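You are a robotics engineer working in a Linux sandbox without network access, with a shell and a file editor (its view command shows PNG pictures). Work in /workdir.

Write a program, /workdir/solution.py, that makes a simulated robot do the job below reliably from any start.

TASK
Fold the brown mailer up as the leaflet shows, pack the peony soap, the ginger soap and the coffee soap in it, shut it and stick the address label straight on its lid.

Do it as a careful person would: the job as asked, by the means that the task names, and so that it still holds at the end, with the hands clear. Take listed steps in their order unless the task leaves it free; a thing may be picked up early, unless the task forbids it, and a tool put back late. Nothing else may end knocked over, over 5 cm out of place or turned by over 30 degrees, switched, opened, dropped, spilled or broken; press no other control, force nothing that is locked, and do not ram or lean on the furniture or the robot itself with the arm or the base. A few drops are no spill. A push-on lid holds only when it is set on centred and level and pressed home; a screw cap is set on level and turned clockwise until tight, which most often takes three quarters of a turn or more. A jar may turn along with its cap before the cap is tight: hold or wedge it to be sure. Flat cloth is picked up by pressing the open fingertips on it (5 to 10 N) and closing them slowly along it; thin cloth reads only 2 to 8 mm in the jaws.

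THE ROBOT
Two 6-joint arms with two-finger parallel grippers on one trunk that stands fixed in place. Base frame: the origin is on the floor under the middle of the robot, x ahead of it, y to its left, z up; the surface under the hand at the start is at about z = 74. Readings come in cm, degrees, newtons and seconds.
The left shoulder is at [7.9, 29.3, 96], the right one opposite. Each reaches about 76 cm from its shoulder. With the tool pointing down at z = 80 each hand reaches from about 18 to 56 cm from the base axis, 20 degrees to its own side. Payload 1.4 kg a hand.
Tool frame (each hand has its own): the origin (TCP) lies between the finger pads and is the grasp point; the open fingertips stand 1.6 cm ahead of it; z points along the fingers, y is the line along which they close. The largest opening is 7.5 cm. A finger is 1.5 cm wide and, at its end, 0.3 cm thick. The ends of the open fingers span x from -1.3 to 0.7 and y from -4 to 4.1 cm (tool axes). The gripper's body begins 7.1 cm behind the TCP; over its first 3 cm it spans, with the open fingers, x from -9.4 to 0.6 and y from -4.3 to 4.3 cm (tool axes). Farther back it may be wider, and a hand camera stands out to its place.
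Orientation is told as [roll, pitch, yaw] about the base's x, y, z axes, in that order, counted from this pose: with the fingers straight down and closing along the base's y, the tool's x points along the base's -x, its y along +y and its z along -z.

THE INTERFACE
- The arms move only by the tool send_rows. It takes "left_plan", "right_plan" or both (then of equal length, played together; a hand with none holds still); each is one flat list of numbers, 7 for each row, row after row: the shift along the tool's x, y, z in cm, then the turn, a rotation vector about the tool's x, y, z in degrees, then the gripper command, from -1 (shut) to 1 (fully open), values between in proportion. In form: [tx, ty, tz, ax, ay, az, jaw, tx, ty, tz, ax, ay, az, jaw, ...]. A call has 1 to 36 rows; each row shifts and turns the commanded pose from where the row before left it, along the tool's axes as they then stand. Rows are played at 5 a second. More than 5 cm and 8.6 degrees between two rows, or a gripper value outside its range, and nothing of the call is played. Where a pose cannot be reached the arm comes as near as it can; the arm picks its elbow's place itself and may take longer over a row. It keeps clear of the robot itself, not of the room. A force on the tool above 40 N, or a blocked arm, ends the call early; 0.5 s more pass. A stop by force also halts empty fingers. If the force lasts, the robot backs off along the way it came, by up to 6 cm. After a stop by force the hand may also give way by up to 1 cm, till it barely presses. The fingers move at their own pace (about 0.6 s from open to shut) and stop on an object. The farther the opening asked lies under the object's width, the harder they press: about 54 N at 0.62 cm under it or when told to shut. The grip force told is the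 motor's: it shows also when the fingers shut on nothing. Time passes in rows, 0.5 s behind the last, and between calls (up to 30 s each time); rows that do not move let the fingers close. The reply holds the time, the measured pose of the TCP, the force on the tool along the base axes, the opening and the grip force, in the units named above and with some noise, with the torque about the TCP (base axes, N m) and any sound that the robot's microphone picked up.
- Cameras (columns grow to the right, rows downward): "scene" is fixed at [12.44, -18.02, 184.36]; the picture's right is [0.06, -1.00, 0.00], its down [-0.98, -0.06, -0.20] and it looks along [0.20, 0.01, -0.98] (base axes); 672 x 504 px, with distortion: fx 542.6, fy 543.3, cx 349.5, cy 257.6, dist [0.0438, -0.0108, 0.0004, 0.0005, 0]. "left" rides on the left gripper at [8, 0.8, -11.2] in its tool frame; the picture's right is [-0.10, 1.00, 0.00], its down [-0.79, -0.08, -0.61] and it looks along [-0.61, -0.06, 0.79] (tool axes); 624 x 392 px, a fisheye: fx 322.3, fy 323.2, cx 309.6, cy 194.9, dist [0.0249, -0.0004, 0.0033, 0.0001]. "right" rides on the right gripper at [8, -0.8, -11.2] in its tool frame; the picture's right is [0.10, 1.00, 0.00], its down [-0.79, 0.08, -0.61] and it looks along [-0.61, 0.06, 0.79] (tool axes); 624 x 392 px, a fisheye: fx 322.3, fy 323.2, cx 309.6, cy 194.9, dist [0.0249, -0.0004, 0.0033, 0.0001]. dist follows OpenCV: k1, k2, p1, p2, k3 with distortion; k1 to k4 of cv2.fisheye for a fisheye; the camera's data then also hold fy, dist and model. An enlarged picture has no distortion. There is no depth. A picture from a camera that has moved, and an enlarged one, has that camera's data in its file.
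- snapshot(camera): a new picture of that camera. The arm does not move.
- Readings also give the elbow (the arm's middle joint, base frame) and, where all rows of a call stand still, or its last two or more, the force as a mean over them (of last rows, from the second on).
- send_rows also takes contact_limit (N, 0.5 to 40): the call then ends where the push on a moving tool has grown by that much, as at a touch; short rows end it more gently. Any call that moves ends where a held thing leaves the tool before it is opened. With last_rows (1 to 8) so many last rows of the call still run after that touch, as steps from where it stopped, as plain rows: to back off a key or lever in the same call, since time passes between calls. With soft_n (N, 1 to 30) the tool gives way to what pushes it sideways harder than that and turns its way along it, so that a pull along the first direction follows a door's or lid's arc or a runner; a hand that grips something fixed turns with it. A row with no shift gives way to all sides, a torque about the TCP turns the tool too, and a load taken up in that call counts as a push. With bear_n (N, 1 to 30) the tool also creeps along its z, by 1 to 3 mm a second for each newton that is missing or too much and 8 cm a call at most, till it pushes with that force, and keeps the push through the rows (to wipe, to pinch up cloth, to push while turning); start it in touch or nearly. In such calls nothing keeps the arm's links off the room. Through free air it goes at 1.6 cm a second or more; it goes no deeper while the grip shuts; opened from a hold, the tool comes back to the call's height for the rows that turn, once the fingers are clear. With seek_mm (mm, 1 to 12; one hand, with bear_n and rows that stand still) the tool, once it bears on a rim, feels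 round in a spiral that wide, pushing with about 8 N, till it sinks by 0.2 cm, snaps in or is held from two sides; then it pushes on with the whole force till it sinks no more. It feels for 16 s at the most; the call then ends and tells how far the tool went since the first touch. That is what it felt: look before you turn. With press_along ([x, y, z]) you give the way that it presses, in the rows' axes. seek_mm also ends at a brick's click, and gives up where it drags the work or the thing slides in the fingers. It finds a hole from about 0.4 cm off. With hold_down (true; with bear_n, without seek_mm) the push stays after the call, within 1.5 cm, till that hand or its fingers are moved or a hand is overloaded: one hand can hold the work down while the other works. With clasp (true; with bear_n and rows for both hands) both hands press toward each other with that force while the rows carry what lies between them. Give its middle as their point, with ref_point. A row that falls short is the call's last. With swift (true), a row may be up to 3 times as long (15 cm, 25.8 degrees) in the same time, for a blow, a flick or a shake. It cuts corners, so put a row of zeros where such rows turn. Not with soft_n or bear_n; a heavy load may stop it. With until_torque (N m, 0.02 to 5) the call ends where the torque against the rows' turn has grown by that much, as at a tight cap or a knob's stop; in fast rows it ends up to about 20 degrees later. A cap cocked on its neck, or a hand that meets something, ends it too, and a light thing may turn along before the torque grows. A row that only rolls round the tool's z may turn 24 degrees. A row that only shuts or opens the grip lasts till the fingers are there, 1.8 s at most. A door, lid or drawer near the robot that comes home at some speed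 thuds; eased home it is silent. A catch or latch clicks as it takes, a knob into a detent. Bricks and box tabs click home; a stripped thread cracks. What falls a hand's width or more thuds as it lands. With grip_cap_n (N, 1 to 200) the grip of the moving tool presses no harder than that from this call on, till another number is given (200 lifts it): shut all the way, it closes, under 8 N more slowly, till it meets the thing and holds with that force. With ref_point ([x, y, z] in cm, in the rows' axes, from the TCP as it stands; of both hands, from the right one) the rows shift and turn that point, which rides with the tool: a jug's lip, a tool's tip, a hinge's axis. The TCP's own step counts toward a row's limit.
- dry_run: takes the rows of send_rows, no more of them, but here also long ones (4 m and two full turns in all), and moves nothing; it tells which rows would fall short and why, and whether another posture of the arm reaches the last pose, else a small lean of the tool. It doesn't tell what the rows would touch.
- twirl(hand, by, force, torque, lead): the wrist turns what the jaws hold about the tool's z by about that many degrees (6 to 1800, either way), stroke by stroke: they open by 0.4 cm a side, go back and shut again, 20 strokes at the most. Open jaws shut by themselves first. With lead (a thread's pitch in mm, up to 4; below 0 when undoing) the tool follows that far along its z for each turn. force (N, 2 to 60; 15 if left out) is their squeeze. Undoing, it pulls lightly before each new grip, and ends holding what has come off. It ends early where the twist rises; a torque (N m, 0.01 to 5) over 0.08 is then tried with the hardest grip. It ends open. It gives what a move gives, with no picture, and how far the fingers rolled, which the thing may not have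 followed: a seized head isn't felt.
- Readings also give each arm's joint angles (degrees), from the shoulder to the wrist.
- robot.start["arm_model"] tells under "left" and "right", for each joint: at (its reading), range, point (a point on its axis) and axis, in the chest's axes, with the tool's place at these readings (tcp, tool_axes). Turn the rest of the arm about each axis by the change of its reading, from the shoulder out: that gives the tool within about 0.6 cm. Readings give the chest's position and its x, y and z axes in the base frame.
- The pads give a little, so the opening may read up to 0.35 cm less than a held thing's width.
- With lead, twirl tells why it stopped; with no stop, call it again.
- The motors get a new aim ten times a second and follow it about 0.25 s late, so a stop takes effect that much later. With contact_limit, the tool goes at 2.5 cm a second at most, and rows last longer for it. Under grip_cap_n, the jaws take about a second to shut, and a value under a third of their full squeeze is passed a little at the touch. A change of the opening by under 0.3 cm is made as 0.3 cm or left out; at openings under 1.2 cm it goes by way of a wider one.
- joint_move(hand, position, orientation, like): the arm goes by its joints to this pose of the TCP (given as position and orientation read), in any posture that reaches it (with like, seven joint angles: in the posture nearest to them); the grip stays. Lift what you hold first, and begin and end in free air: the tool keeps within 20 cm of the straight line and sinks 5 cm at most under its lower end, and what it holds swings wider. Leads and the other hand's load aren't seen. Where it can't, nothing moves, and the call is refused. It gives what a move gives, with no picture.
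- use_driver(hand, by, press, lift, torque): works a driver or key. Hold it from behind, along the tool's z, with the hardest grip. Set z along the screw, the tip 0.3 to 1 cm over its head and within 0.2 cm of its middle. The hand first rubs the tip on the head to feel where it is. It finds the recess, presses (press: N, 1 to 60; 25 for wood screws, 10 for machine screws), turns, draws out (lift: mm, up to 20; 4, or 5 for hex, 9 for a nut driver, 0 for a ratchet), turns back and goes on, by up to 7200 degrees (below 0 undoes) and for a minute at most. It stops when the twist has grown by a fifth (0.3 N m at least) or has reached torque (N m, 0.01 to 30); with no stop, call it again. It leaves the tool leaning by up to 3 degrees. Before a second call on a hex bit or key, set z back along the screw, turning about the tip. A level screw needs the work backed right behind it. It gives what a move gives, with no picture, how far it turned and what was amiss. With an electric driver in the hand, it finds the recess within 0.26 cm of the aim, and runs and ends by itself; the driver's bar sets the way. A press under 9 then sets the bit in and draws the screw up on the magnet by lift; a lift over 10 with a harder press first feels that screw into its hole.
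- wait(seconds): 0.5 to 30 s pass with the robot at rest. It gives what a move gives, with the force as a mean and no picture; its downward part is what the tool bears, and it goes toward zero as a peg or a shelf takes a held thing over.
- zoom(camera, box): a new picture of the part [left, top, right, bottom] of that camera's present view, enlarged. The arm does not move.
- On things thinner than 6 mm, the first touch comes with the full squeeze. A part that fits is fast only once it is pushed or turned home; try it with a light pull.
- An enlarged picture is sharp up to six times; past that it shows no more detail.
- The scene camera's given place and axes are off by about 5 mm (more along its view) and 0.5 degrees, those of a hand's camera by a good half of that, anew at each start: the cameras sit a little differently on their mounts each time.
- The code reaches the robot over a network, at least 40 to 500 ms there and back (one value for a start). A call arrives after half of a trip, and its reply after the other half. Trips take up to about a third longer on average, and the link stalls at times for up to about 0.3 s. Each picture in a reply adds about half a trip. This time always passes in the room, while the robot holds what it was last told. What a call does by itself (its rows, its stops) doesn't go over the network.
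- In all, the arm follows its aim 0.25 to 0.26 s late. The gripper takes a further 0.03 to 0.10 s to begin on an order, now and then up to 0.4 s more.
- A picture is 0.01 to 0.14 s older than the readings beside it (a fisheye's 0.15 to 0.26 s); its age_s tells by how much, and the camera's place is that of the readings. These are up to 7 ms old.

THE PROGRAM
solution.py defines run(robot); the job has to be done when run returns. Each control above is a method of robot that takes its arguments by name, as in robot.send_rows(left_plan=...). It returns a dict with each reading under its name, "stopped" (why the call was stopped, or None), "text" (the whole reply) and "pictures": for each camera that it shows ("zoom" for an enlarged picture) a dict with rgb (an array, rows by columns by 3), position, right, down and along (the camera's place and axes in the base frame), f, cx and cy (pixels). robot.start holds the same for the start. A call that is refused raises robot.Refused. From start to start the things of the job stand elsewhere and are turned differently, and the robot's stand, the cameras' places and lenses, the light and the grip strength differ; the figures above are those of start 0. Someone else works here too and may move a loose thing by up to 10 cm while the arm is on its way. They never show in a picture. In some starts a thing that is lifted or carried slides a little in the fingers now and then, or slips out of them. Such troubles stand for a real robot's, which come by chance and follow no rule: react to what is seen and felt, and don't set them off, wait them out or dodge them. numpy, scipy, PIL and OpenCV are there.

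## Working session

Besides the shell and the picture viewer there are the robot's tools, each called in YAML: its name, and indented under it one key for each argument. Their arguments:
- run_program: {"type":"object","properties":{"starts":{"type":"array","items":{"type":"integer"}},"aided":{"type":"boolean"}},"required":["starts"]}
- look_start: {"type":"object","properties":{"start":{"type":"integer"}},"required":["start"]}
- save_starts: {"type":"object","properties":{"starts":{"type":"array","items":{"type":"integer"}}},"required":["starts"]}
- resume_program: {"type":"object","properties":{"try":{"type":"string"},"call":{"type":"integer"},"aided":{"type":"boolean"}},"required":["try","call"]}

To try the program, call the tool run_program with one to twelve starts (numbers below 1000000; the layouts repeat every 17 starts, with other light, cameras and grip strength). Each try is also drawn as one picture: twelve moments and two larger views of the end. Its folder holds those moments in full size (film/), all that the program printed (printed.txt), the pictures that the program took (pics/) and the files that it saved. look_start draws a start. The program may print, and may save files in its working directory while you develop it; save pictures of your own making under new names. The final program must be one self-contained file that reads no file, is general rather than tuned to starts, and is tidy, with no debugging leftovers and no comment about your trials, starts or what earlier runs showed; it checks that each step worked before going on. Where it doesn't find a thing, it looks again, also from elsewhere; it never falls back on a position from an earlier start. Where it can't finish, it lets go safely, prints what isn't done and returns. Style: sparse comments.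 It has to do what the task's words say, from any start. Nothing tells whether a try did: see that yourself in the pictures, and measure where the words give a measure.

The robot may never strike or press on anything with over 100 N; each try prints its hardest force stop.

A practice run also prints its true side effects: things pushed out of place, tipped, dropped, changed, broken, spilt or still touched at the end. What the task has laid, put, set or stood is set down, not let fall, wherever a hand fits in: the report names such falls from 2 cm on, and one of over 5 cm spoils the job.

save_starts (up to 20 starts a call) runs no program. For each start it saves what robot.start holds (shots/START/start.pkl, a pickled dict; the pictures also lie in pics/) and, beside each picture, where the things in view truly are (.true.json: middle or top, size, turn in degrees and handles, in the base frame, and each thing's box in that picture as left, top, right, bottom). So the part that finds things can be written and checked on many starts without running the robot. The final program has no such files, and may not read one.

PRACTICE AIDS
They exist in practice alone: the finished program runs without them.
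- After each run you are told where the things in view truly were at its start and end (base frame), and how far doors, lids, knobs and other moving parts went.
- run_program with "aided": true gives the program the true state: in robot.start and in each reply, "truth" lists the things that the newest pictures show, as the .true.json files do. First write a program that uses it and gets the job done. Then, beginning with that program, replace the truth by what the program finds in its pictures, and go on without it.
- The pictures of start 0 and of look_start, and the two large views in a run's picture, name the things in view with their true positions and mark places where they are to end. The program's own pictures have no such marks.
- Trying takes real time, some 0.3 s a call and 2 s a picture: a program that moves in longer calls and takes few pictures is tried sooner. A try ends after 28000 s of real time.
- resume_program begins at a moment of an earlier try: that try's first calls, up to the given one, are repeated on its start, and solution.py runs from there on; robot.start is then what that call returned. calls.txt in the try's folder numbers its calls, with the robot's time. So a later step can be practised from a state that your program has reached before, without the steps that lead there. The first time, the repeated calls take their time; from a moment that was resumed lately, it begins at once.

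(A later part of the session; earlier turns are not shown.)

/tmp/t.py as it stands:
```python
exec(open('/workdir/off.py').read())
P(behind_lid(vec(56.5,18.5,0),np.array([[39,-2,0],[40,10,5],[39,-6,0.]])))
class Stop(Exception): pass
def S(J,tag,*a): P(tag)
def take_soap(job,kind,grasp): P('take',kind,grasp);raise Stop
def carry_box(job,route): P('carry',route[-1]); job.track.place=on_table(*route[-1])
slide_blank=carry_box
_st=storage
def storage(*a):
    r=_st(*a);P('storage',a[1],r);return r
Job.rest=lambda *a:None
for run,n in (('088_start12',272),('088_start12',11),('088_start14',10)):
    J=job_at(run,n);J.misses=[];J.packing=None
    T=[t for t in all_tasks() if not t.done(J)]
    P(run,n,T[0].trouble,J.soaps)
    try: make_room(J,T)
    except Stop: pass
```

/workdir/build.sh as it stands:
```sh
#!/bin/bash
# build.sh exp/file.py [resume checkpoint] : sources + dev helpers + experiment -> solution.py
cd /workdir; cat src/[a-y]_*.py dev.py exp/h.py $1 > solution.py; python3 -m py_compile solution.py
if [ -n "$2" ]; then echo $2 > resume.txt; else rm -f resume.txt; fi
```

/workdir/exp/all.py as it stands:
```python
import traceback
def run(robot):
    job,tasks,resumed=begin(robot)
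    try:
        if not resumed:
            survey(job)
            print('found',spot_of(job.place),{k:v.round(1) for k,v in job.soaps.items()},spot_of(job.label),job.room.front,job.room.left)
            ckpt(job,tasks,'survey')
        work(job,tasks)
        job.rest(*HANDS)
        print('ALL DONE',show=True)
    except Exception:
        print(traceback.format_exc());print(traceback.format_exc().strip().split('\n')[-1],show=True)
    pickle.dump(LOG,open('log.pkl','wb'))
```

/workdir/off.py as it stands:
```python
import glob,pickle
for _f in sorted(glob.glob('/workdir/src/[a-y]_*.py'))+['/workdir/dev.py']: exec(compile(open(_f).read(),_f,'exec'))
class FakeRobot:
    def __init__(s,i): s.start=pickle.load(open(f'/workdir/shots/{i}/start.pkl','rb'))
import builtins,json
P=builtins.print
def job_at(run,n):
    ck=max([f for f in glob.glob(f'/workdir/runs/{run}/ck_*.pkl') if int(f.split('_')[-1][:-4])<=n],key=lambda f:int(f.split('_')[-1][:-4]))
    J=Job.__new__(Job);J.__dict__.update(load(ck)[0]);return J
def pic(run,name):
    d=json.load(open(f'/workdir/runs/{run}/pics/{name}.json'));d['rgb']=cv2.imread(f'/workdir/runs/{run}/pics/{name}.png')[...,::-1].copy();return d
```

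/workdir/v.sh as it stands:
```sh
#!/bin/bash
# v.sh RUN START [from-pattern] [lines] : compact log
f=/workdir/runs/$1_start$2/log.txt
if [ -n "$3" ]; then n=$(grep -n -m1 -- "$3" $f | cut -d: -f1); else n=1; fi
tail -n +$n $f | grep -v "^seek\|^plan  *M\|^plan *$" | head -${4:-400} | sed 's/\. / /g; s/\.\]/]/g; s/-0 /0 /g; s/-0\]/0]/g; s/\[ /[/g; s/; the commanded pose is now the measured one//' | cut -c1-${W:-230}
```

```bash
cd /workdir && sed -i "s/('088_start12',11)/('088_start12',19)/" /tmp/t.py && python3 /tmp/t.py && ./build.sh exp/all.py
```

```text
[ True  True False]
088_start12 272 the peony soap is not packed {'peony': array([56.52, 18.48, 16.4 ]), 'ginger': array([ 29.5,  30. , -60. ]), 'coffee': array([47.5, 32. ,  0. ])}
plan [[39.0, -4.0, 0.0]]
carry [39. -4.  0.]
plan 
088_start12 19 the front flap would not lift {'peony': array([56.52, 18.48, 16.4 ]), 'ginger': array([26.72, 31.3 , 59.6 ]), 'coffee': array([41.  , 30.02, 88.  ])}
plan [[39.0, -2.0, 0.0], [39.0, 0.0, -5.0], [40.5, 10.0, 5.0]]
storage peony (array([57.5, 26. ,  0. ]), np.float64(14.0))
take peony (0, 15, 0, 0, 0)
088_start14 10 the front flap would not lift {'peony': array([ 69.86,  37.5 , 160.8 ]), 'ginger': array([56.66, 38.32,  2.  ]), 'coffee': array([ 46.1,  37.6, 172.8])}
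plan 
storage peony (array([ 64.5,  42. , 150. ]), np.float64(4.240050190075093))
take peony (0, 41, 180, 13, 22)
```

run_program:
  starts: [12,14,7,8]
  aided: true

```text
start 12: the program ran to its end; ended at 970 s after 415 calls; force stops 1, the hardest at 40 N; side effects: none; picture: runs/089_start12/film.png
truly, at the start (base frame, cm): brown mailer middle [38.4, 1.1, 74.1], turned -108.0 degrees; peony soap middle [57.4, 18.6, 75.0], turned -162.0 degrees; brown mailer inside top [38.8, 1.0, 74.3], turned -108.0 degrees; ginger soap middle [27.5, 31.8, 75.0], turned -122.0 degrees; coffee soap middle [41.7, 30.3, 75.0], turned 89.0 degrees; address label middle [38.3, -39.4, 81.6], turned -68.0 degrees; brown mailer right front ear middle [25.6, -8.6, 74.1], turned to -0.0 degrees (shut 90.0, open 0.0); brown mailer left front ear middle [33.7, 16.4, 74.1], turned to -0.0 degrees (shut 90.0, open 0.0); brown mailer right outer wall middle [34.0, -12.5, 74.1], turned to -0.0 degrees (shut 90.0, open 0.0); brown mailer front wall middle [29.5, 3.9, 74.1], turned to 0.0 degrees (shut 90.0, open 0.0); brown mailer left wall top middle [43.9, 18.2, 74.1], turned to 0.0 degrees (shut 90.0, open 0.0); brown mailer left inner wall middle [45.0, 21.7, 74.1], turned to 0.0 degrees (shut 90.0, open 0.0); brown mailer left outer wall middle [42.7, 14.6, 74.1], turned to -0.0 degrees (shut 90.0, open 0.0); brown mailer right wall top middle [32.9, -16.0, 74.1], turned to 0.0 degrees (shut 90.0, open 0.0); brown mailer right inner wall middle [31.8, -19.5, 74.1], turned to 0.0 degrees (shut 90.0, open 0.0); brown mailer right back ear middle [43.1, -14.2, 74.1], turned to 0.0 degrees (shut 90.0, open 0.0)
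truly, at the end (base frame, cm): address label middle [37.8, -4.7, 80.9], turned -91.0 degrees; label feeder middle [43.2, -37.5, 77.7], turned -66.0 degrees; brown mailer right wall top middle [37.0, -12.6, 81.0], turned to 88.7 degrees (shut 90.0, open 0.0); foot bung middle [29.0, -50.5, 75.7], turned -90.0 degrees; foot bung middle [38.5, -50.5, 75.7], turned -90.0 degrees; brown mailer right outer wall middle [37.0, -12.9, 77.6], turned to 89.6 degrees (shut 90.0, open 0.0); brown mailer right lid wing middle [37.2, -11.2, 78.2], turned to 103.1 degrees (shut 90.0, open 0.0); foot bung middle [48.0, -50.5, 75.7], turned -90.0 degrees; brown mailer left wall top middle [38.0, 8.4, 81.0], turned to 85.0 degrees (shut 90.0, open 0.0); mould pipe middle [29.0, -60.0, 79.5], turned 0.0 degrees; mould pipe middle [38.5, -60.0, 79.5], turned 0.0 degrees; brown mailer left outer wall middle [38.1, 8.8, 77.6], turned to 89.6 degrees (shut 90.0, open 0.0); brown mailer left inner wall middle [38.0, 8.1, 77.7], turned to 94.4 degrees (shut 90.0, open 0.0); mould pipe middle [48.0, -60.0, 79.5], turned 0.0 degrees; leaflet middle [64.7, -42.0, 87.3], turned -87.0 degrees; brown mailer lid middle [37.6, -2.1, 80.7], turned to 91.5 degrees (shut 90.0, open 0.0)
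truly, parts that move: brown mailer right front ear turns from 90 (shut) to 0 (open) degrees: -0 at the start, -78.8 to 172 on the way, 89.5 at the end; brown mailer left front ear turns from 90 (shut) to 0 (open) degrees: -0 at the start, -78.8 to 172 on the way, 89.5 at the end; brown mailer right outer wall turns from 90 (shut) to 0 (open) degrees: -0 at the start, -0.1 to 90.4 on the way, 89.6 at the end; brown mailer front wall turns from 90 (shut) to 0 (open) degrees: 0 at the start, 0 to 161.7 on the way, 89.5 at the end; brown mailer left wall top turns from 90 (shut) to 0 (open) degrees: 0 at the start, -0.5 to 90.4 on the way, 85 at the end; brown mailer left inner wall turns from 90 (shut) to 0 (open) degrees: 0 at the start, 0 to 124.8 on the way, 94.4 at the end; brown mailer left outer wall turns from 90 (shut) to 0 (open) degrees: -0 at the start, -0.1 to 90.7 on the way, 89.6 at the end; brown mailer right wall top turns from 90 (shut) to 0 (open) degrees: 0 at the start, -0.7 to 91.3 on the way, 88.7 at the end
ALL DONE

start 14: the program ran to its end; ended at 456 s after 235 calls; force stops 1, the hardest at 40 N; side effects: none; picture: runs/089_start14/film.png
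truly, at the start (base frame, cm): brown mailer middle [46.9, 9.3, 74.1], turned -67.0 degrees; peony soap middle [70.5, 37.5, 75.0], turned 160.0 degrees; brown mailer inside top [47.3, 9.5, 74.3], turned -67.0 degrees; ginger soap middle [57.1, 38.4, 75.0], turned 2.0 degrees; coffee soap middle [46.6, 37.9, 75.0], turned -8.0 degrees; address label middle [43.8, -19.2, 81.6], turned -123.0 degrees; brown mailer left inner wall middle [38.3, 29.2, 74.1], turned to 0.0 degrees (shut 90.0, open 0.0); brown mailer left front ear middle [33.3, 17.7, 74.1], turned to -0.0 degrees (shut 90.0, open 0.0); brown mailer left wall top middle [39.7, 25.8, 74.1], turned to 0.0 degrees (shut 90.0, open 0.0); brown mailer front wall middle [38.4, 5.6, 74.1], turned to 0.0 degrees (shut 90.0, open 0.0); brown mailer left outer wall middle [41.2, 22.4, 74.1], turned to -0.0 degrees (shut 90.0, open 0.0); brown mailer right front ear middle [43.7, -6.4, 74.1], turned to -0.0 degrees (shut 90.0, open 0.0); brown mailer left back ear middle [50.1, 25.0, 74.1], turned to 0.0 degrees (shut 90.0, open 0.0); brown mailer right outer wall middle [52.6, -3.7, 74.1], turned to -0.0 degrees (shut 90.0, open 0.0); label feeder middle [48.3, -22.1, 77.7], turned -123.0 degrees; brown mailer right wall top middle [54.1, -7.2, 74.1], turned to 0.0 degrees (shut 90.0, open 0.0)
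truly, at the end (base frame, cm): brown mailer middle [46.1, 13.3, 74.2], turned -111.0 degrees; peony soap middle [67.9, 40.4, 75.0], turned 166.0 degrees; brown mailer inside top [46.5, 13.2, 74.3], turned -111.0 degrees; ginger soap middle [56.6, 43.1, 75.0], turned -1.0 degrees; coffee soap middle [41.0, 42.6, 75.0], turned -1.0 degrees; address label middle [43.8, -19.2, 81.6], turned -123.0 degrees; brown mailer front wall middle [37.8, 16.6, 75.7], turned to 26.7 degrees (shut 90.0, open 0.0); brown mailer right front ear middle [33.1, 4.3, 75.6], turned to 0.0 degrees (shut 90.0, open 0.0); brown mailer right outer wall middle [40.9, 0.0, 74.2], turned to 0.1 degrees (shut 90.0, open 0.0); brown mailer right wall top middle [39.6, -3.4, 74.2], turned to 0.8 degrees (shut 90.0, open 0.0); brown mailer right inner wall middle [38.3, -6.6, 75.6], turned to 24.1 degrees (shut 90.0, open 0.0); brown mailer left front ear middle [42.7, 28.8, 75.6], turned to 0.0 degrees (shut 90.0, open 0.0); brown mailer right back ear middle [49.9, -2.1, 75.2], turned to 22.7 degrees (shut 90.0, open 0.0); brown mailer back wall middle [54.8, 9.9, 74.2], turned to -0.1 degrees (shut 90.0, open 0.0); brown mailer left outer wall middle [51.3, 26.6, 74.2], turned to 0.1 degrees (shut 90.0, open 0.0); brown mailer left wall top middle [52.6, 30.1, 74.2], turned to -0.5 degrees (shut 90.0, open 0.0)
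truly, parts that move: brown mailer left inner wall turns from 90 (shut) to 0 (open) degrees: 0 at the start, 0 to 56.2 on the way, 23.4 at the end; brown mailer left front ear turns from 90 (shut) to 0 (open) degrees: -0 at the start, -0 to -0 on the way, 0 at the end; brown mailer left wall top turns from 90 (shut) to 0 (open) degrees: 0 at the start, -0.6 to 3.5 on the way, -0.5 at the end; brown mailer front wall turns from 90 (shut) to 0 (open) degrees: 0 at the start, 0 to 60.3 on the way, 26.7 at the end; brown mailer left outer wall turns from 90 (shut) to 0 (open) degrees: -0 at the start, -0.1 to 0.2 on the way, 0.1 at the end; brown mailer right front ear turns from 90 (shut) to 0 (open) degrees: -0 at the start, -0 to -0 on the way, 0 at the end; brown mailer left back ear turns from 90 (shut) to 0 (open) degrees: 0 at the start, 0 to 55.7 on the way, 23.2 at the end; brown mailer right outer wall turns from 90 (shut) to 0 (open) degrees: -0 at the start, -0.1 to 0.2 on the way, 0.1 at the end
<run_path>.Failed: the front would not stand up

start 7: the program ran to its end; ended at 966 s after 372 calls; force stops 0; side effects: none; picture: runs/089_start7/film.png
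truly, at the start (base frame, cm): brown mailer middle [41.6, 1.4, 74.1], turned -86.0 degrees; peony soap middle [32.1, 31.6, 75.0], turned -152.0 degrees; brown mailer inside top [42.0, 1.4, 74.3], turned -86.0 degrees; ginger soap middle [64.1, 34.7, 75.0], turned 90.0 degrees; coffee soap middle [45.1, 31.7, 75.0], turned -13.0 degrees; address label middle [32.9, -31.5, 81.6], turned -106.0 degrees; foot bung middle [34.0, -45.5, 75.7], turned -90.0 degrees; label feeder middle [38.0, -32.9, 77.7], turned -106.0 degrees; mould pipe middle [34.0, -55.0, 79.5], turned 0.0 degrees; brown mailer left inner wall middle [40.0, 23.0, 74.1], turned to 0.0 degrees (shut 90.0, open 0.0); brown mailer left wall top middle [40.2, 19.3, 74.1], turned to 0.0 degrees (shut 90.0, open 0.0); foot bung middle [43.5, -45.5, 75.7], turned -90.0 degrees; mould pipe middle [43.5, -55.0, 79.5], turned 0.0 degrees; brown mailer left front ear middle [31.5, 13.8, 74.1], turned to -0.0 degrees (shut 90.0, open 0.0); brown mailer left outer wall middle [40.5, 15.6, 74.1], turned to -0.0 degrees (shut 90.0, open 0.0); brown mailer left back ear middle [49.7, 15.2, 74.1], turned to 0.0 degrees (shut 90.0, open 0.0)
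truly, at the end (base frame, cm): address label middle [38.2, -1.4, 80.9], turned -94.0 degrees; label feeder middle [38.0, -33.0, 77.7], turned -105.0 degrees; foot bung middle [34.0, -45.5, 75.7], turned -90.0 degrees; foot bung middle [43.5, -45.5, 75.7], turned -90.0 degrees; mould pipe middle [34.0, -55.0, 79.5], turned 0.0 degrees; brown mailer right wall top middle [37.5, -10.7, 81.0], turned to 88.4 degrees (shut 90.0, open 0.0); mould pipe middle [43.5, -55.0, 79.5], turned 0.0 degrees; brown mailer left wall top middle [39.3, 10.3, 81.0], turned to 82.0 degrees (shut 90.0, open 0.0); brown mailer right outer wall middle [37.5, -11.0, 77.6], turned to 89.6 degrees (shut 90.0, open 0.0); brown mailer left outer wall middle [39.4, 10.6, 77.6], turned to 89.6 degrees (shut 90.0, open 0.0); foot bung middle [53.0, -45.5, 75.7], turned -90.0 degrees; brown mailer right lid wing middle [37.8, -9.3, 78.2], turned to 103.2 degrees (shut 90.0, open 0.0); brown mailer left inner wall middle [39.3, 9.9, 77.7], turned to 97.3 degrees (shut 90.0, open 0.0); mould pipe middle [53.0, -55.0, 79.5], turned 0.0 degrees; brown mailer lid middle [38.5, -0.2, 80.7], turned to 91.5 degrees (shut 90.0, open 0.0); brown mailer front wall middle [32.5, 0.3, 77.5], turned to 89.4 degrees (shut 90.0, open 0.0)
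truly, parts that move: brown mailer left inner wall turns from 90 (shut) to 0 (open) degrees: 0 at the start, 0 to 125.3 on the way, 97.3 at the end; brown mailer left wall top turns from 90 (shut) to 0 (open) degrees: 0 at the start, -0.6 to 87.3 on the way, 82 at the end; brown mailer left front ear turns from 90 (shut) to 0 (open) degrees: -0 at the start, -78.1 to 172 on the way, 89.5 at the end; brown mailer left outer wall turns from 90 (shut) to 0 (open) degrees: -0 at the start, -0.1 to 90.5 on the way, 89.6 at the end; brown mailer left back ear turns from 90 (shut) to 0 (open) degrees: 0 at the start, 0 to 172 on the way, 89.6 at the end; brown mailer right front ear turns from 90 (shut) to 0 (open) degrees: -0 at the start, -78.1 to 172 on the way, 89.5 at the end; brown mailer right wall top turns from 90 (shut) to 0 (open) degrees: 0 at the start, -0.6 to 90.3 on the way, 88.4 at the end; brown mailer right inner wall turns from 90 (shut) to 0 (open) degrees: 0 at the start, 0 to 129.2 on the way, 91 at the end
ALL DONE

start 8: the program ran to its end; ended at 866 s after 353 calls; force stops 0; side effects: none; picture: runs/089_start8/film.png
truly, at the start (base frame, cm): brown mailer middle [39.4, 5.7, 74.1], turned -99.0 degrees; peony soap middle [44.2, 40.5, 75.0], turned 66.0 degrees; brown mailer inside top [39.8, 5.6, 74.3], turned -99.0 degrees; ginger soap middle [57.9, 41.8, 75.0], turned -166.0 degrees; coffee soap middle [57.9, 31.6, 75.0], turned -27.0 degrees; address label middle [44.3, -26.5, 81.6], turned -109.0 degrees; mould pipe middle [39.0, -50.0, 79.5], turned 0.0 degrees; foot bung middle [39.0, -40.5, 75.7], turned -90.0 degrees; mould pipe middle [48.5, -50.0, 79.5], turned 0.0 degrees; foot bung middle [48.5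, -40.5, 75.7], turned -90.0 degrees; label feeder middle [49.3, -28.3, 77.7], turned -109.0 degrees; brown mailer right inner wall middle [35.8, -15.7, 74.1], turned to 0.0 degrees (shut 90.0, open 0.0); pull knob middle [36.5, -65.0, 75.1], turned 0.0 degrees; mould pipe middle [58.0, -50.0, 79.5], turned 0.0 degrees; foot bung middle [58.0, -40.5, 75.7], turned -90.0 degrees; brown mailer right wall top middle [36.4, -12.0, 74.1], turned to 0.0 degrees (shut 90.0, open 0.0)
truly, at the end (base frame, cm): address label middle [38.0, 1.0, 80.9], turned -93.0 degrees; foot bung middle [39.0, -40.5, 75.7], turned -90.0 degrees; mould pipe middle [39.0, -50.0, 79.5], turned 0.0 degrees; label feeder middle [49.3, -28.3, 77.7], turned -109.0 degrees; foot bung middle [48.5, -40.5, 75.7], turned -90.0 degrees; brown mailer left wall top middle [38.8, 12.4, 81.0], turned to 78.3 degrees (shut 90.0, open 0.0); mould pipe middle [48.5, -50.0, 79.5], turned 0.0 degrees; brown mailer left outer wall middle [38.9, 12.7, 77.6], turned to 89.7 degrees (shut 90.0, open 0.0); brown mailer left inner wall middle [38.8, 12.0, 77.7], turned to 100.9 degrees (shut 90.0, open 0.0); brown mailer right wall top middle [37.5, -8.6, 81.0], turned to 88.5 degrees (shut 90.0, open 0.0); brown mailer right outer wall middle [37.5, -8.9, 77.6], turned to 89.6 degrees (shut 90.0, open 0.0); foot bung middle [58.0, -40.5, 75.7], turned -90.0 degrees; brown mailer right lid wing middle [37.8, -7.2, 78.2], turned to 103.2 degrees (shut 90.0, open 0.0); mould pipe middle [58.0, -50.0, 79.5], turned 0.0 degrees; brown mailer lid middle [38.2, 1.9, 80.7], turned to 91.5 degrees (shut 90.0, open 0.0); brown mailer front wall middle [32.3, 2.3, 77.5], turned to 89.4 degrees (shut 90.0, open 0.0)
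truly, parts that move: brown mailer right inner wall turns from 90 (shut) to 0 (open) degrees: 0 at the start, 0 to 133.4 on the way, 90.9 at the end; brown mailer right wall top turns from 90 (shut) to 0 (open) degrees: 0 at the start, -0.5 to 90.6 on the way, 88.5 at the end; brown mailer left front ear turns from 90 (shut) to 0 (open) degrees: -0 at the start, -78.1 to 172 on the way, 89.5 at the end; brown mailer left outer wall turns from 90 (shut) to 0 (open) degrees: -0 at the start, -0.1 to 91.1 on the way, 89.7 at the end; brown mailer left wall top turns from 90 (shut) to 0 (open) degrees: 0 at the start, -0.5 to 82.7 on the way, 78.3 at the end; brown mailer right outer wall turns from 90 (shut) to 0 (open) degrees: -0 at the start, -0.1 to 90.4 on the way, 89.6 at the end; brown mailer front wall turns from 90 (shut) to 0 (open) degrees: -0 at the start, -0 to 161.5 on the way, 89.4 at the end; brown mailer right front ear turns from 90 (shut) to 0 (open) degrees: -0 at the start, -78.1 to 172 on the way, 89.5 at the end
ALL DONE
```

```bash
cd /workdir && for s in 7 8 12; do echo "-- $s"; W=190 ./v.sh 089 $s "felt\|press \|release\|tab \|click" 30; done
```

```text
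-- 7
felt l[2.6 9.9 2.3] e[0.2 -0.2 0.6][1 -1 -2] x[6 0 -11] w0.8 g59 M[1 0] -4 li122 lt57 
press l[1.5 10.2 0.9] e[-1 0.1 -0.8][0 2 0] x[7 -1 -29] w1.0 g4 M[1.2 0.3] -2 li98 lt82 |heard: click, click
      tab 10.14 0.62 [89.7, 82.1, 98.2]
release l[2.4 9.7 1.8] e[-0.1 -0.1 0.1][0 0 0] x[3 0 -7] w1.4 M[1.3 0.3] -2 li93 lt87 
      tab 10.15 0.56 [89.6, 87.3, 93.1]
  look214 0.74 [43.2   6.7 -11 ] [0.2 0.2 0 ] lt90/86 rfe96/93 li90/93
== call 214 t571 ok
plan [[39.0, 0.0, 0.0], [42.0, 14.0, -5.0]] M[0.1 0.2] 0  
wall l[2.4 10.6 2.5] e[0 0 -0.1][0 0 0] x[1 0 0] w0.9 g59 M[0.2 0.2] 0  
  look223 0.74 [42.7 13.9 -5.4] [0.2 0.3 0.4] lt90/85 rfe96/93 li90/94
* the right side did not lock way 0 ease 13 at [42.71 13.93 -5.35] M[0.2 0.3] 0  
wall l[2.3 10.6 2.6] e[-0.1 0 0 ][0 0 0] x[2 0 -2] w0.9 g59 M[0.2 0.3] 0 li95 
  look228 0.71 [42.8 14  -5.2] [0.1 0.2 0.2] li90/95 lt90/85 rfe96/93 F91/88
arc r[1.6 8.3 8.9] e[-0.3 -0.6 0.7][-2 0 -2] x[4 -7 -6] w4.3 M[0.2 0.3] 0 rbe90 ri51 ro90 rt12 
roll r[2.1 6.2 4.3] e[-0.2 -0.5 0 ][-1 0 -1] x[-1 0 -2] w4.4 M[0.2 0.3] 0 rbe93 ri121 
roll r[2.1 9.1 3.5] e[-0.3 -0.7 1.5][-1 0 -1] x[4 -1 -8] w1.4 g11 M[0.2 0.4] 1 rbe90 rfe90 ri129 rt40 
felt r[2.2 9.6 3.1] e[-0.2 -0.5 1.4][0 -1 -1] x[5 -1 -9] w0.8 g55 M[0.2 0.4] 1 ri123 rt56 
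press r[1.7 10.7 0.6] e[-0.7 0.6 -1.1][2 1 -1] x[1 1 -18] w1.0 M[0.6 -0.1] 0 ri90 rt90 |heard: click, click
      tab 10.13 0.52 [90.2, 90.2, 90.1]
release r[2.4 9.8 1.8] e[0 0 0.1][1 0 0] x[1 0 -4] w1.3 M[0.6 -0.1] 0  
      tab 10.05 0.51 [90.3, 90.3, 89.3]
  look243 0.77 [43.2 14.1 -4.3] [0.1 0.2 0.3] lt90/84 li90/95
== call 243 t638 ok
plan [[39.0, 0.0, 0.0]] M[0.1 0.2] 0  
wall l[2.3 10.8 2.4] e[-0.2 0.2 -0.2][0 0 0] x[0 0 1] w0.9 g59 M[0.1 0.4] 0 B89 F89 
  look252 0.76 [39.1  0.1 -0.1] [0.2 0   0.1] lt90/83 li90/96
* the peony soap is not packed way 0 ease 14 at [39.1 0.11 -0.08] M[0.2 0 ] 0  
peony (-1.8, 17, 0, 0, 0) [0.17 0.41 0 ] 0.91 M[0.2 0 ] 0  
soap l[-7.7 32.9 0.7] e[0.1 -0.1 0 ][0 0 0] x[0 0 -1] w4.5 g30 M[0.2 0 ] 0  
  look260 0.80 [39.3 -0.5 -2 ] [0.2  0.1 0 ] lt90/83 li90/96
-- 8
felt l[2.6 9.9 2.3] e[0.2 -0.1 0.6][0 -1 -1] x[7 0 -12] w0.9 g53 M[1.6 0.1] -4 lt58 
  !! 178 |stopped in row 4 (left hand): the held thing left the tool
press l[1.3 10.1 0.7] e[-1.1 0 -1 ][0 2 -1] x[6 0 -27] w1.0 g6 M[1.6 0.3] -3 li100 lt80 |heard: click, click
      tab 10.15 0.64 [89.7, 80.2, 100.1]
release l[2.1 9.6 1.7] e[-0.3 -0.2 0 ][0 0 0] x[4 0 -8] w1.4 M[1.6 0.3] -3 li97 lt83 
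      tab 10.06 0.61 [89.6, 82.7, 96.9]
  look188 0.66 [42.3   7.9 -13.2] [0.7 0   0.2] lt90/82 rfe96/93 li90/97 rbe98/86
== call 188 t474 ok
plan [[39.0, 2.0, 0.0], [43.5, 14.0, -20.0]] M[0.7 0.1] 0  
wall l[2.3 10.6 2.6] e[-0.1 0 0 ][0 0 0] x[2 0 -2] w0.9 g54 M[0.6 0.2] 0  
  look197 0.68 [43.8  14.4 -19.5] [0.7 0  0.5] lt90/82 rfe96/93 li90/98 rbe97/86
* the right side did not lock way 0 ease 12 at [43.79 14.38 -19.51] M[0.7 0.3] 1  
wall l[2.4 10.5 2.5] e[-0.1 -0.1 -0.1][0 0 0] x[1 0 -1] w0.9 g54 M[0.6 0.3] 1 li99 
  look202 0.70 [43.8  14.5 -19.3] [0.7 0  0.3] li90/99 lt90/82 B89/86 rfe96/93
arc r[1.8 8 9.1] e[-0.1 -0.8 0.9][-2 0 -1] x[1 -2 -2] w4.4 M[0.7 0.4] 0 rbe92 ri52 ro90 rt12 
roll r[2.2 7.1 3.9] e[-0.1 -0.1 -0.4][0 0 -1] x[-1 -1 -2] w3.5 M[0.8 0.4] 0 ri133 rt10 
  !! 208 |stopped in row 5 (right hand): the held thing left the tool
roll r[2.2 9.3 2.2] e[-0.3 -0.6 0.2][-1 0 -1] x[2 0 -6] w1.1 g3 M[0.8 0.5] 0 rbe90 rfe90 ri122 rt54 
felt r[2.2 9.6 2.1] e[-0.2 -0.5 0.4][0 0 -1] x[2 0 -6] w0.8 g41 M[0.8 0.5] 0 rt58 
  !! 211 |heard: click, click |stopped in row 11 (right hand): the arm was blocked
press r[2.5 10.2 2.1] e[0.2 -0.1 0.2][0 0 0] x[0 0 0] w0.9 g5 M[1.1 -0.1] 0 ri98 rt82 
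      tab 10.14 0.61 [89.8, 82.5, 97.8]
release r[2.6 9.9 2 ] e[0.1 0.1 0.3][0 0 0] x[1 0 -5] w1.3 M[1.1 -0.1] 0 ri90 rt91 
      tab 10.13 0.52 [89.6, 90.6, 89.6]
  look221 0.74 [44.1  14.6 -18.8] [0.6  0  -0.2] lt90/80 li90/99
== call 221 t546 ok
plan [[39.0, 2.0, 0.0]] M[0.5 0.2] 0  
wall l[2.4 10.3 2.4] e[-0.1 -0.3 -0.2][0 0 0] x[-1 0 1] w0.9 g54 M[0.6 0.1] 0 B89 F89 
  look230 0.78 [38.8  1.2 -0.7] [0.7 -0.1 -0.3] lt90/79 li90/100
* the peony soap is not packed way 0 ease 14 at [38.82 1.22 -0.67] M[0.7 -0.1] 0  
-- 12
felt l[2.8 9.5 2.6] e[0.4 -0.6 0.9][0 -2 -2] x[6 -1 -11] w0.8 g51 M[1.8 -0.3] -4 li122 lt57 
press l[1.3 10.1 0.9] e[-1.2 0 -0.8][0 2 -1] x[5 1 -25] w1.0 g6 M[1.8 0.4] -2 li110 lt69 
      tab 10.02 0.77 [90.4, 68.7, 110.2]
release l[2.1 9.6 2.1] e[-0.3 -0.2 0.4][1 0 -1] x[6 -1 -11] w1.4 M[1.8 0.4] -2 li108 
      tab 9.85 0.77 [89.8, 69.8, 107.6]
  !! 220 |stopped in row 4 (left hand): the held thing left the tool
press l[1.3 10 0.9] e[-1.2 -0.2 -0.8][0 2 -1] x[5 1 -26] w1.0 g4 M[1.8 0.4] -2 li110 
      tab 10.02 0.77 [90.1, 69.1, 109.8]
release l[2.3 10 2 ] e[-0.2 0.1 0.3][1 1 0] x[4 -1 -7] w1.3 M[1.8 0.4] -2  
      tab 10.02 0.77 [89.9, 69.5, 109.4]
press l[1.3 10.2 0.8] e[-1.1 0.2 -0.9][1 2 0] x[3 0 -22] w1.1 g3 M[1.8 0.4] -2  
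      tab 10.02 0.77 [90.4, 68.7, 110.2]
release l[2.3 9.8 2.1] e[-0.1 0 0.4][1 1 0] x[3 -1 -7] w1.4 M[1.8 0.4] -2  
      tab 10.01 0.77 [89.9, 69.4, 109.4]
  !! 225 |heard: click, click |stopped in row 12 (left hand): the arm was blocked
press l[2.4 10.2 2 ] e[0.2 0 0.2][0 -1 0] x[0 0 -1] w1.0 M[1.8 0.4] -2 li90 lt90 
      tab 10.13 0.53 [89.6, 89.9, 90.3]
release l[1.9 10.1 1.8] e[-0.5 0.3 0.1][0 1 0] x[1 0 -4] w1.4 M[1.8 0.4] -2  
      tab 10.12 0.52 [90.0, 90.4, 89.8]
  look235 0.72 [40.9  1.1 -5.6] [0.9  0.1 -0.4] 
== call 235 t571 ok
plan [[39.0, -2.0, 0.0], [40.5, 10.0, 5.0]] M[0.9 0.2] 0  
wall l[2.3 10.5 2.6] e[-0.1 -0.2 0 ][0 0 0] x[1 0 -1] w0.9 g51 M[0.9 0 ] 0  
  look244 0.68 [40.9  9.7  4.1] [1   0  -0.1] rbe96/87
* the right side did not lock way 0 ease 11 at [40.92 9.66 4.06] M[1 0] 0  
wall l[2.1 10.7 2.5] e[-0.3 0.1 -0.1][0 0 0] x[0 0 1] w0.9 g51 M[1 0.2] 0 li92 
  look249 0.67 [40.9  9.9  4.1] [1  0  -0.1] 
arc r[1.9 8.3 8.8] e[-0.1 -0.5 0.7][-2 -1 -1] x[2 -4 -3] w4.4 M[1 0] 1 rbe91 ri54 ro90 rt13 
roll r[2.1 6.5 4.2] e[-0.2 -0.3 -0.1][0 0 -1] x[1 -2 -4] w4.3 M[1.1 0 ] 1 ri124 rt9 
  !! 255 |stopped in row 5 (right hand): the held thing left the tool
```

```bash
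cd /workdir && W=190 ./v.sh 089 14 "" 200
```

```text
  look10 0.86 [46.4  9.3 23.7] [0.5  0  -0.7] 
found [46.38  9.28 23.74] {'peony': array([69.8,  37.4, 160.8]), 'ginger': array([56.3, 38.1,  2.8]), 'coffee': array([46 ,  37.5, 172.7])} [43.55 -19.04 -32.95] 34.5 46.5
== call 10 t10 survey
peony (0, 41, 180, 13, 22) [0.27 -0.29 -0.33] 0.88 M[0.5 -0.2] -1  
soap l[33.5 15.9 2.2] e[0.7 0 1.1][-1 -1 -1] x[2 0 -4] w4.9 g27 M[0.5 -0.2] -1  
  !! 19 |stopped in row 7 (left hand): the held thing left the tool
laid [64.5 42 150 ] 6 l[31.5 22.3 3.3] e[1.8 -0.4 2.5][-1 -5 0] x[2 0 -6] w0.0 g5 M[0.5 -0.2] -1  
ginger (0, 15, 0, 0, 0) [0.91 -0.02 0.13] 0.97 M[0.5 -0.2] -1  
soap l[21.1 22.3 0.9] e[0.2 0.1 0.2][0 0 0] x[0 0 -3] w4.6 g26 M[0.5 -0.2] -1  
laid [56.5 42 0 ] 11 l[22.4 26.7 0.9] e[0 0.8 0.5][0 0 1] x[1 -1 -4] w4.6 g27 M[0.5 -0.2] -1  
coffee (0, 15, 0, 0, 0) [0.2 -0.03 0 ] 0.92 M[0.5 -0.2] -1  
soap l[11.1 25.8 0.7] e[0 -0.1 0 ][0 0 0] x[0 0 -2] w4.6 g27 M[0.5 -0.2] -1  
laid [40.5 42 0 ] 13 l[7.7 32.5 0.6] e[-0.1 0.1 0.2][0 0 0] x[1 0 -3] w4.6 g28 M[0.5 -0.2] -1  
  look45 0.94 [46.3  9.4 23.8] [0.6 -0.1 -0.8] 
  look48 0.88 [46.3  9.4 23.8] [0.6 -0.1 -0.8] 
  look51 0.83 [46.4  9.4 23.7] [0.5 -0.1 -0.7] 
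  look54 0.84 [46.4  9.4 23.7] [0.5 -0.1 -0.7] 
== call 54 t115 calibrated
* the front flap would not lift way 1 ease 6 at [46.37 9.43 23.7 ] M[0.4 -0.3] -1  
  look57 0.99 [46.4  9.4 23.7] [0.5 -0.1 -0.7] 
clamp l[-9.6 6.5 -0.2] e[-0.2 0.5 -0.3][1 0 -1] x[0 0 -11] w6.6 g11 M[0.4 -0.3] -1  
rolled l[-8.1 6 2.8] e[0.1 0 0.1][1 -1 -1] x[1 -1 -13] w6.2 g16 M[0.4 -0.3] -1 F49 
  look64 0.90 [46.1  9.5 24.1] [0.5 -0.2 -0.1] 
== call 64 t139 ok
plan [[42.0, 6.0, -5.0], [42.0, 8.0, 0.0], [42.0, 10.0, -10.0], [45.0, 10.0, -20.0], [46.5, 18.0, -25.0], [48.0, 12.0, -25.0]] M[0.4 -0.4] 0  
  look67 0.95 [46.2  9.5 24.1] [0.4 -0.2 -0.1] 
slid l[13.3 11.3 0.7] e[0 0.6 0.4][1 0 0] x[0 -3 -7] w0.0 g42 r[-8 7.9 0.3] e[-0.1 0.3 0.1][0 0 0] x[-2 0 -4] w0.0 g37 M[1.9 1.4] -36  
  look73 0.91 [46.9  11.5 -12 ] [0.4 0  0 ] 
plan [[42.0, 6.0, -5.0], [42.0, 8.0, 0.0], [42.0, 10.0, -10.0], [45.0, 10.0, -20.0], [46.5, 18.0, -25.0], [48.0, 12.0, -25.0]] M[0.4 0.1] 0  
  look76 0.93 [47   11.5 -12 ] [0.3 0  0 ] 
slid l[3.9 14.6 0.2] e[-0.1 0.2 -0.1][1 0 0] x[2 1 -4] w0.0 g38 r[-1.7 12.9 0.3] e[0.6 0 0 ][0 -1 0] x[0 -3 -7] w0.0 g42 M[1.4 0.8] -9  
  look82 0.90 [48.1  12  -20.5] [0.4  0  -0.5] 
plan [[42.0, 6.0, -5.0], [42.0, 8.0, 0.0], [42.0, 10.0, -10.0], [45.0, 10.0, -20.0], [46.5, 18.0, -25.0], [48.0, 12.0, -25.0]] M[0.4 0.1] 0  
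  look85 0.89 [48.2  12  -20.6] [0.3 0  -0.4] 
slid l[0.6 13.9 0.2] e[-0.3 0 -0.1][0 1 0] x[-2 -1 -5] w0.0 g39 r[-1.3 14.2 0.3] e[0 0.2 0 ][0 0 0] x[-2 1 -4] w0.0 g42 M[0.3 0.2] -3  
  look91 0.94 [48.1  12  -23.8] [0.4  0.1 -0.2] 
plan [[42.0, 6.0, -5.0], [42.0, 8.0, 0.0], [42.0, 10.0, -10.0], [45.0, 10.0, -20.0], [46.5, 18.0, -25.0], [48.0, 12.0, -25.0]] M[0.3 0.2] 0  
  look94 0.88 [48.2  12  -23.8] [0.3  0.1 -0.2] 
slid l[-0.1 13.8 0.2] e[-0.2 -0.1 -0.1][0 1 0] x[2 -2 -7] w0.0 g38 r[-0.2 14.2 0.3] e[0.2 0.1 0 ][0 0 0] x[-3 1 -5] w0.0 g40 M[0.3 0.1] 0  
  look100 0.94 [48.1  12  -24.1] [0.4 0   0.1] 
* the left back ear flap would not lift way 2 ease 11 at [48.1 12.02 -24.06] M[0.4 0.1] 0  
  look103 0.87 [48.1  12  -24.1] [0.4 0  0.1] 
clamp l[8 13.4 -0.4] e[-0.6 -0.2 -0.5][0 1 0] x[1 0 -14] w5.2 g8 M[0.3 0.4] 0  
rolled l[8 12 2] e[-0.6 -0.1 -0.5][-1 1 0] x[0 0 -9] w4.8 g11 M[0.3 0.4] 0 lbe56 
  look111 0.87 [48.1  12  -23.9] [0.5  0.2 -0.1] lbe20/23
== call 111 t229 ok
* the left inner flap would not lift way 1 ease 11 at [48.05 11.97 -23.88] M[0.4 0.4] 0  
  look113 0.86 [48.2  12.1 -24.2] [0.4 0.1 0.2] lbe21/23
clamp l[-0.6 21.9 -0.3] e[-0.6 0.1 -0.5][0 1 0] x[0 0 -14] w6.2 g6 M[0.2 0.5] 0  
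rolled l[-0.8 20 2.5] e[-0.8 0 -0.5][-1 1 1] x[1 0 -8] w6.0 g8 M[0.2 0.5] 0 li56 lt4 
  look121 0.78 [48   12.4 -24.2] [0.7 0.1 0.2] lbe21/23
== call 121 t250 ok
* the right back ear flap would not lift way 5 ease 13 at [47.98 12.36 -24.25] M[0.6 0.4] 0  
  look123 0.61 [48.1  12.2 -23.8] [0.6  0.3 -0.2] 
clamp l[8.4 -13.5 -0.3] e[-0.2 0.1 -0.4][0 1 0] x[0 0 -13] w5.2 g10 M[0.4 0.1] -1  
rolled l[8 -11.9 2 ] e[-0.6 0.3 -0.5][1 2 0] x[1 -1 -9] w4.6 g11 M[0.1 0.7] -1 rbe54 
  look131 0.93 [48.1  12.8 -24.1] [0.4  0  -0.9] 
== call 131 t273 ok
* the right inner flap would not lift way 5 ease 14 at [48.1 12.77 -24.14] M[0.3 0.2] -1  
  look133 0.69 [48.1  12.8 -24.2] [0.4  0  -0.8] 
clamp l[-0.6 -21.9 0 ] e[-0.6 0 -0.2][-1 1 0] x[1 0 -15] w6.2 g6 M[0.4 0 ] -1  
rolled l[-0.7 -20.2 2.7] e[-0.7 -0.1 -0.3][1 2 -1] x[0 1 -8] w5.9 g9 M[0.5 0 ] -1 ri57 rt3 
  look141 0.80 [48   12.8 -24 ] [0.5 -0.2 -1 ] 
== call 141 t294 ok
* the front would not stand up way 6 ease 14 at [48.04 12.77 -23.99] M[0.5 0 ] -1  
  look145 0.90 [48.2  12.6 -24.6] [0.3  0  -0.4] lbe20/23
  !! 148 |right hand out of reach, approached as far as the arm can: row 5 (row 5: the arm would meet the other arm; short by 2.8 cm and 5.0 degrees)
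  !! 150 |right hand out of reach, approached as far as the arm can: row 1 (row 1: the arm would meet the other arm; short by 2.7 cm and 2.0 degrees)
  !! 152 |right hand out of reach, approached as far as the arm can: row 1 (row 1: the arm would meet the other arm; short by 2.7 cm and 3.0 degrees)
over r[-5.1 10.1 10.9] e[0 0 0][0 0 0] x[0 0 0] w5.6 M[0.3 0.1] 0  |right hand out of reach, approached as far as the arm can: row 1 (row 1: the arm would meet the other arm; short by 2.7 cm
  !! 154 |stopped in row 9 (right hand): the arm was blocked (hand on something outside)
  !! 158 |right hand out of reach, approached as far as the arm can: row 10 (row 10: the arm would meet the other arm; short by 1.5 cm and 2.0 degrees)
  look162 0.77 [48   12.8 -24 ] [0.1 -0.1 0 ] lbe21/23
== call 162 t327 NOT DONE
* the front would not stand up way 6 ease 14 at [48.04 12.79 -23.96] M[0.1 -0.1] 0  
  look166 0.83 [47.9  12.7 -23.9] [0.2  0  -0.1] lbe20/23 F30/24 lfe-3/0
  !! 169 |right hand out of reach, approached as far as the arm can: row 6 (row 6: the arm would meet the other arm; short by 2.5 cm and 4.0 degrees)
  !! 171 |right hand out of reach, approached as far as the arm can: row 1 (row 1: the arm would meet the other arm; short by 2.2 cm and 2.0 degrees)
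  !! 173 |right hand out of reach, approached as far as the arm can: row 1 (row 1: the arm would meet the other arm; short by 2.7 cm and 3.0 degrees)
over r[-5.1 10 10.7] e[0 0 0][0 0 0] x[0 0 0] w5.6 M[0.1 0.1] 0  |right hand out of reach, approached as far as the arm can: row 1 (row 1: the arm would meet the other arm; short by 2.7 cm a
  !! 175 |stopped in row 5 (right hand): the force on the tool passed its limit at 40 N (the readings are from after the stop)
  !! 179 |right hand out of reach, approached as far as the arm can: row 10 (row 10: the arm would meet the other arm; short by 0.6 cm and 1.0 degrees)
  look183 0.79 [47.5  12.9 -23.2] [0.2 -0.1  0.2] lbe21/23
== call 183 t358 NOT DONE
* the front would not stand up way 6 ease 14 at [47.5 12.88 -23.17] M[0.2 0 ] 0  
  look187 0.86 [47.5  12.8 -23.2] [0.2 0  0.2] lbe21/23 F29/24
  !! 190 |right hand out of reach, approached as far as the arm can: row 4 (row 4: the arm would meet the other arm; short by 2.5 cm and 4.0 degrees)
  !! 192 |right hand out of reach, approached as far as the arm can: row 1 (row 1: the arm would meet the other arm; short by 2.3 cm and 2.0 degrees)
  !! 194 |right hand out of reach, approached as far as the arm can: row 13 (row 13: the arm would meet the other arm; short by 0.9 cm and 1.0 degrees)
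over r[-5.1 7.5 4.2] e[-0.2 0 -0.1][0 0 0] x[0 0 -1] w5.0 M[0.2 0.1] 0 F17 
  !! 196 |stopped in row 8 (right hand): the arm was blocked (hand on something outside)
  !! 200 |right hand out of reach, approached as far as the arm can: row 10 (row 10: the arm would meet the other arm; short by 1.3 cm and 2.0 degrees)
  look204 0.82 [46.9  13  -22.1] [0.2 0  0.1] lbe21/23
== call 204 t394 NOT DONE
* the front would not stand up way 6 ease 14 at [46.87 12.98 -22.11] M[0.2 0.1] 0  
  look208 0.89 [46.9  12.9 -22.2] [0.2 0.1 0.2] lbe21/23 F20/18
  !! 211 |right hand out of reach, approached as far as the arm can: row 5 (row 5: the arm would meet the other arm; short by 3.1 cm and 4.0 degrees)
  !! 216 |right hand out of reach, approached as far as the arm can: row 8 (row 8: the arm would meet the other arm; short by 0.6 cm and 1.0 degrees)
over r[-3.6 6.5 5.4] e[-0.2 0.1 -0.1][0 0 0] x[0 0 -1] w5.0 M[0.2 0.1] 0 F10 
  !! 218 |stopped in row 8 (right hand): the arm was blocked (hand on something outside)
  !! 222 |right hand out of reach, approached as far as the arm can: row 10 (row 10: the arm would meet the other arm; short by 0.9 cm and 2.0 degrees)
  look226 0.84 [45.9  13.3 -21.1] [0.3 0  0.1] lbe21/23
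== call 226 t431 NOT DONE
* the front flap would not lift way 8 ease 8 at [45.86 13.28 -21.12] M[0.3 0.1] 0  
  look229 0.78 [45.8  13.3 -21.2] [0.4 0   0.2] F13/10
clamp r[-9.8 6 0 ] e[-0.4 0 -0.1][1 -2 0] x[0 -1 -15] w6.4 M[0.2 0.2] 0  
rolled r[-8.3 5.8 2.6] e[0 -0.2 -0.1][0 -1 0] x[0 1 -12] w6.2 g16 M[0.2 0.2] 0 F60 
  look235 0.71 [45.9  13.3 -21.5] [0.2 0   0.5] F23/27
== call 235 t455 ok
Traceback (most recent call last):
  File "solution.py", line 2792, in run
    work(job,tasks)
    ~~~~^^^^^^^^^^^
  File "solution.py", line 2628, in work
    raise Failed(task.trouble)
<run_path>.Failed: the front would not stand up

<run_path>.Failed: the front would not stand up
```

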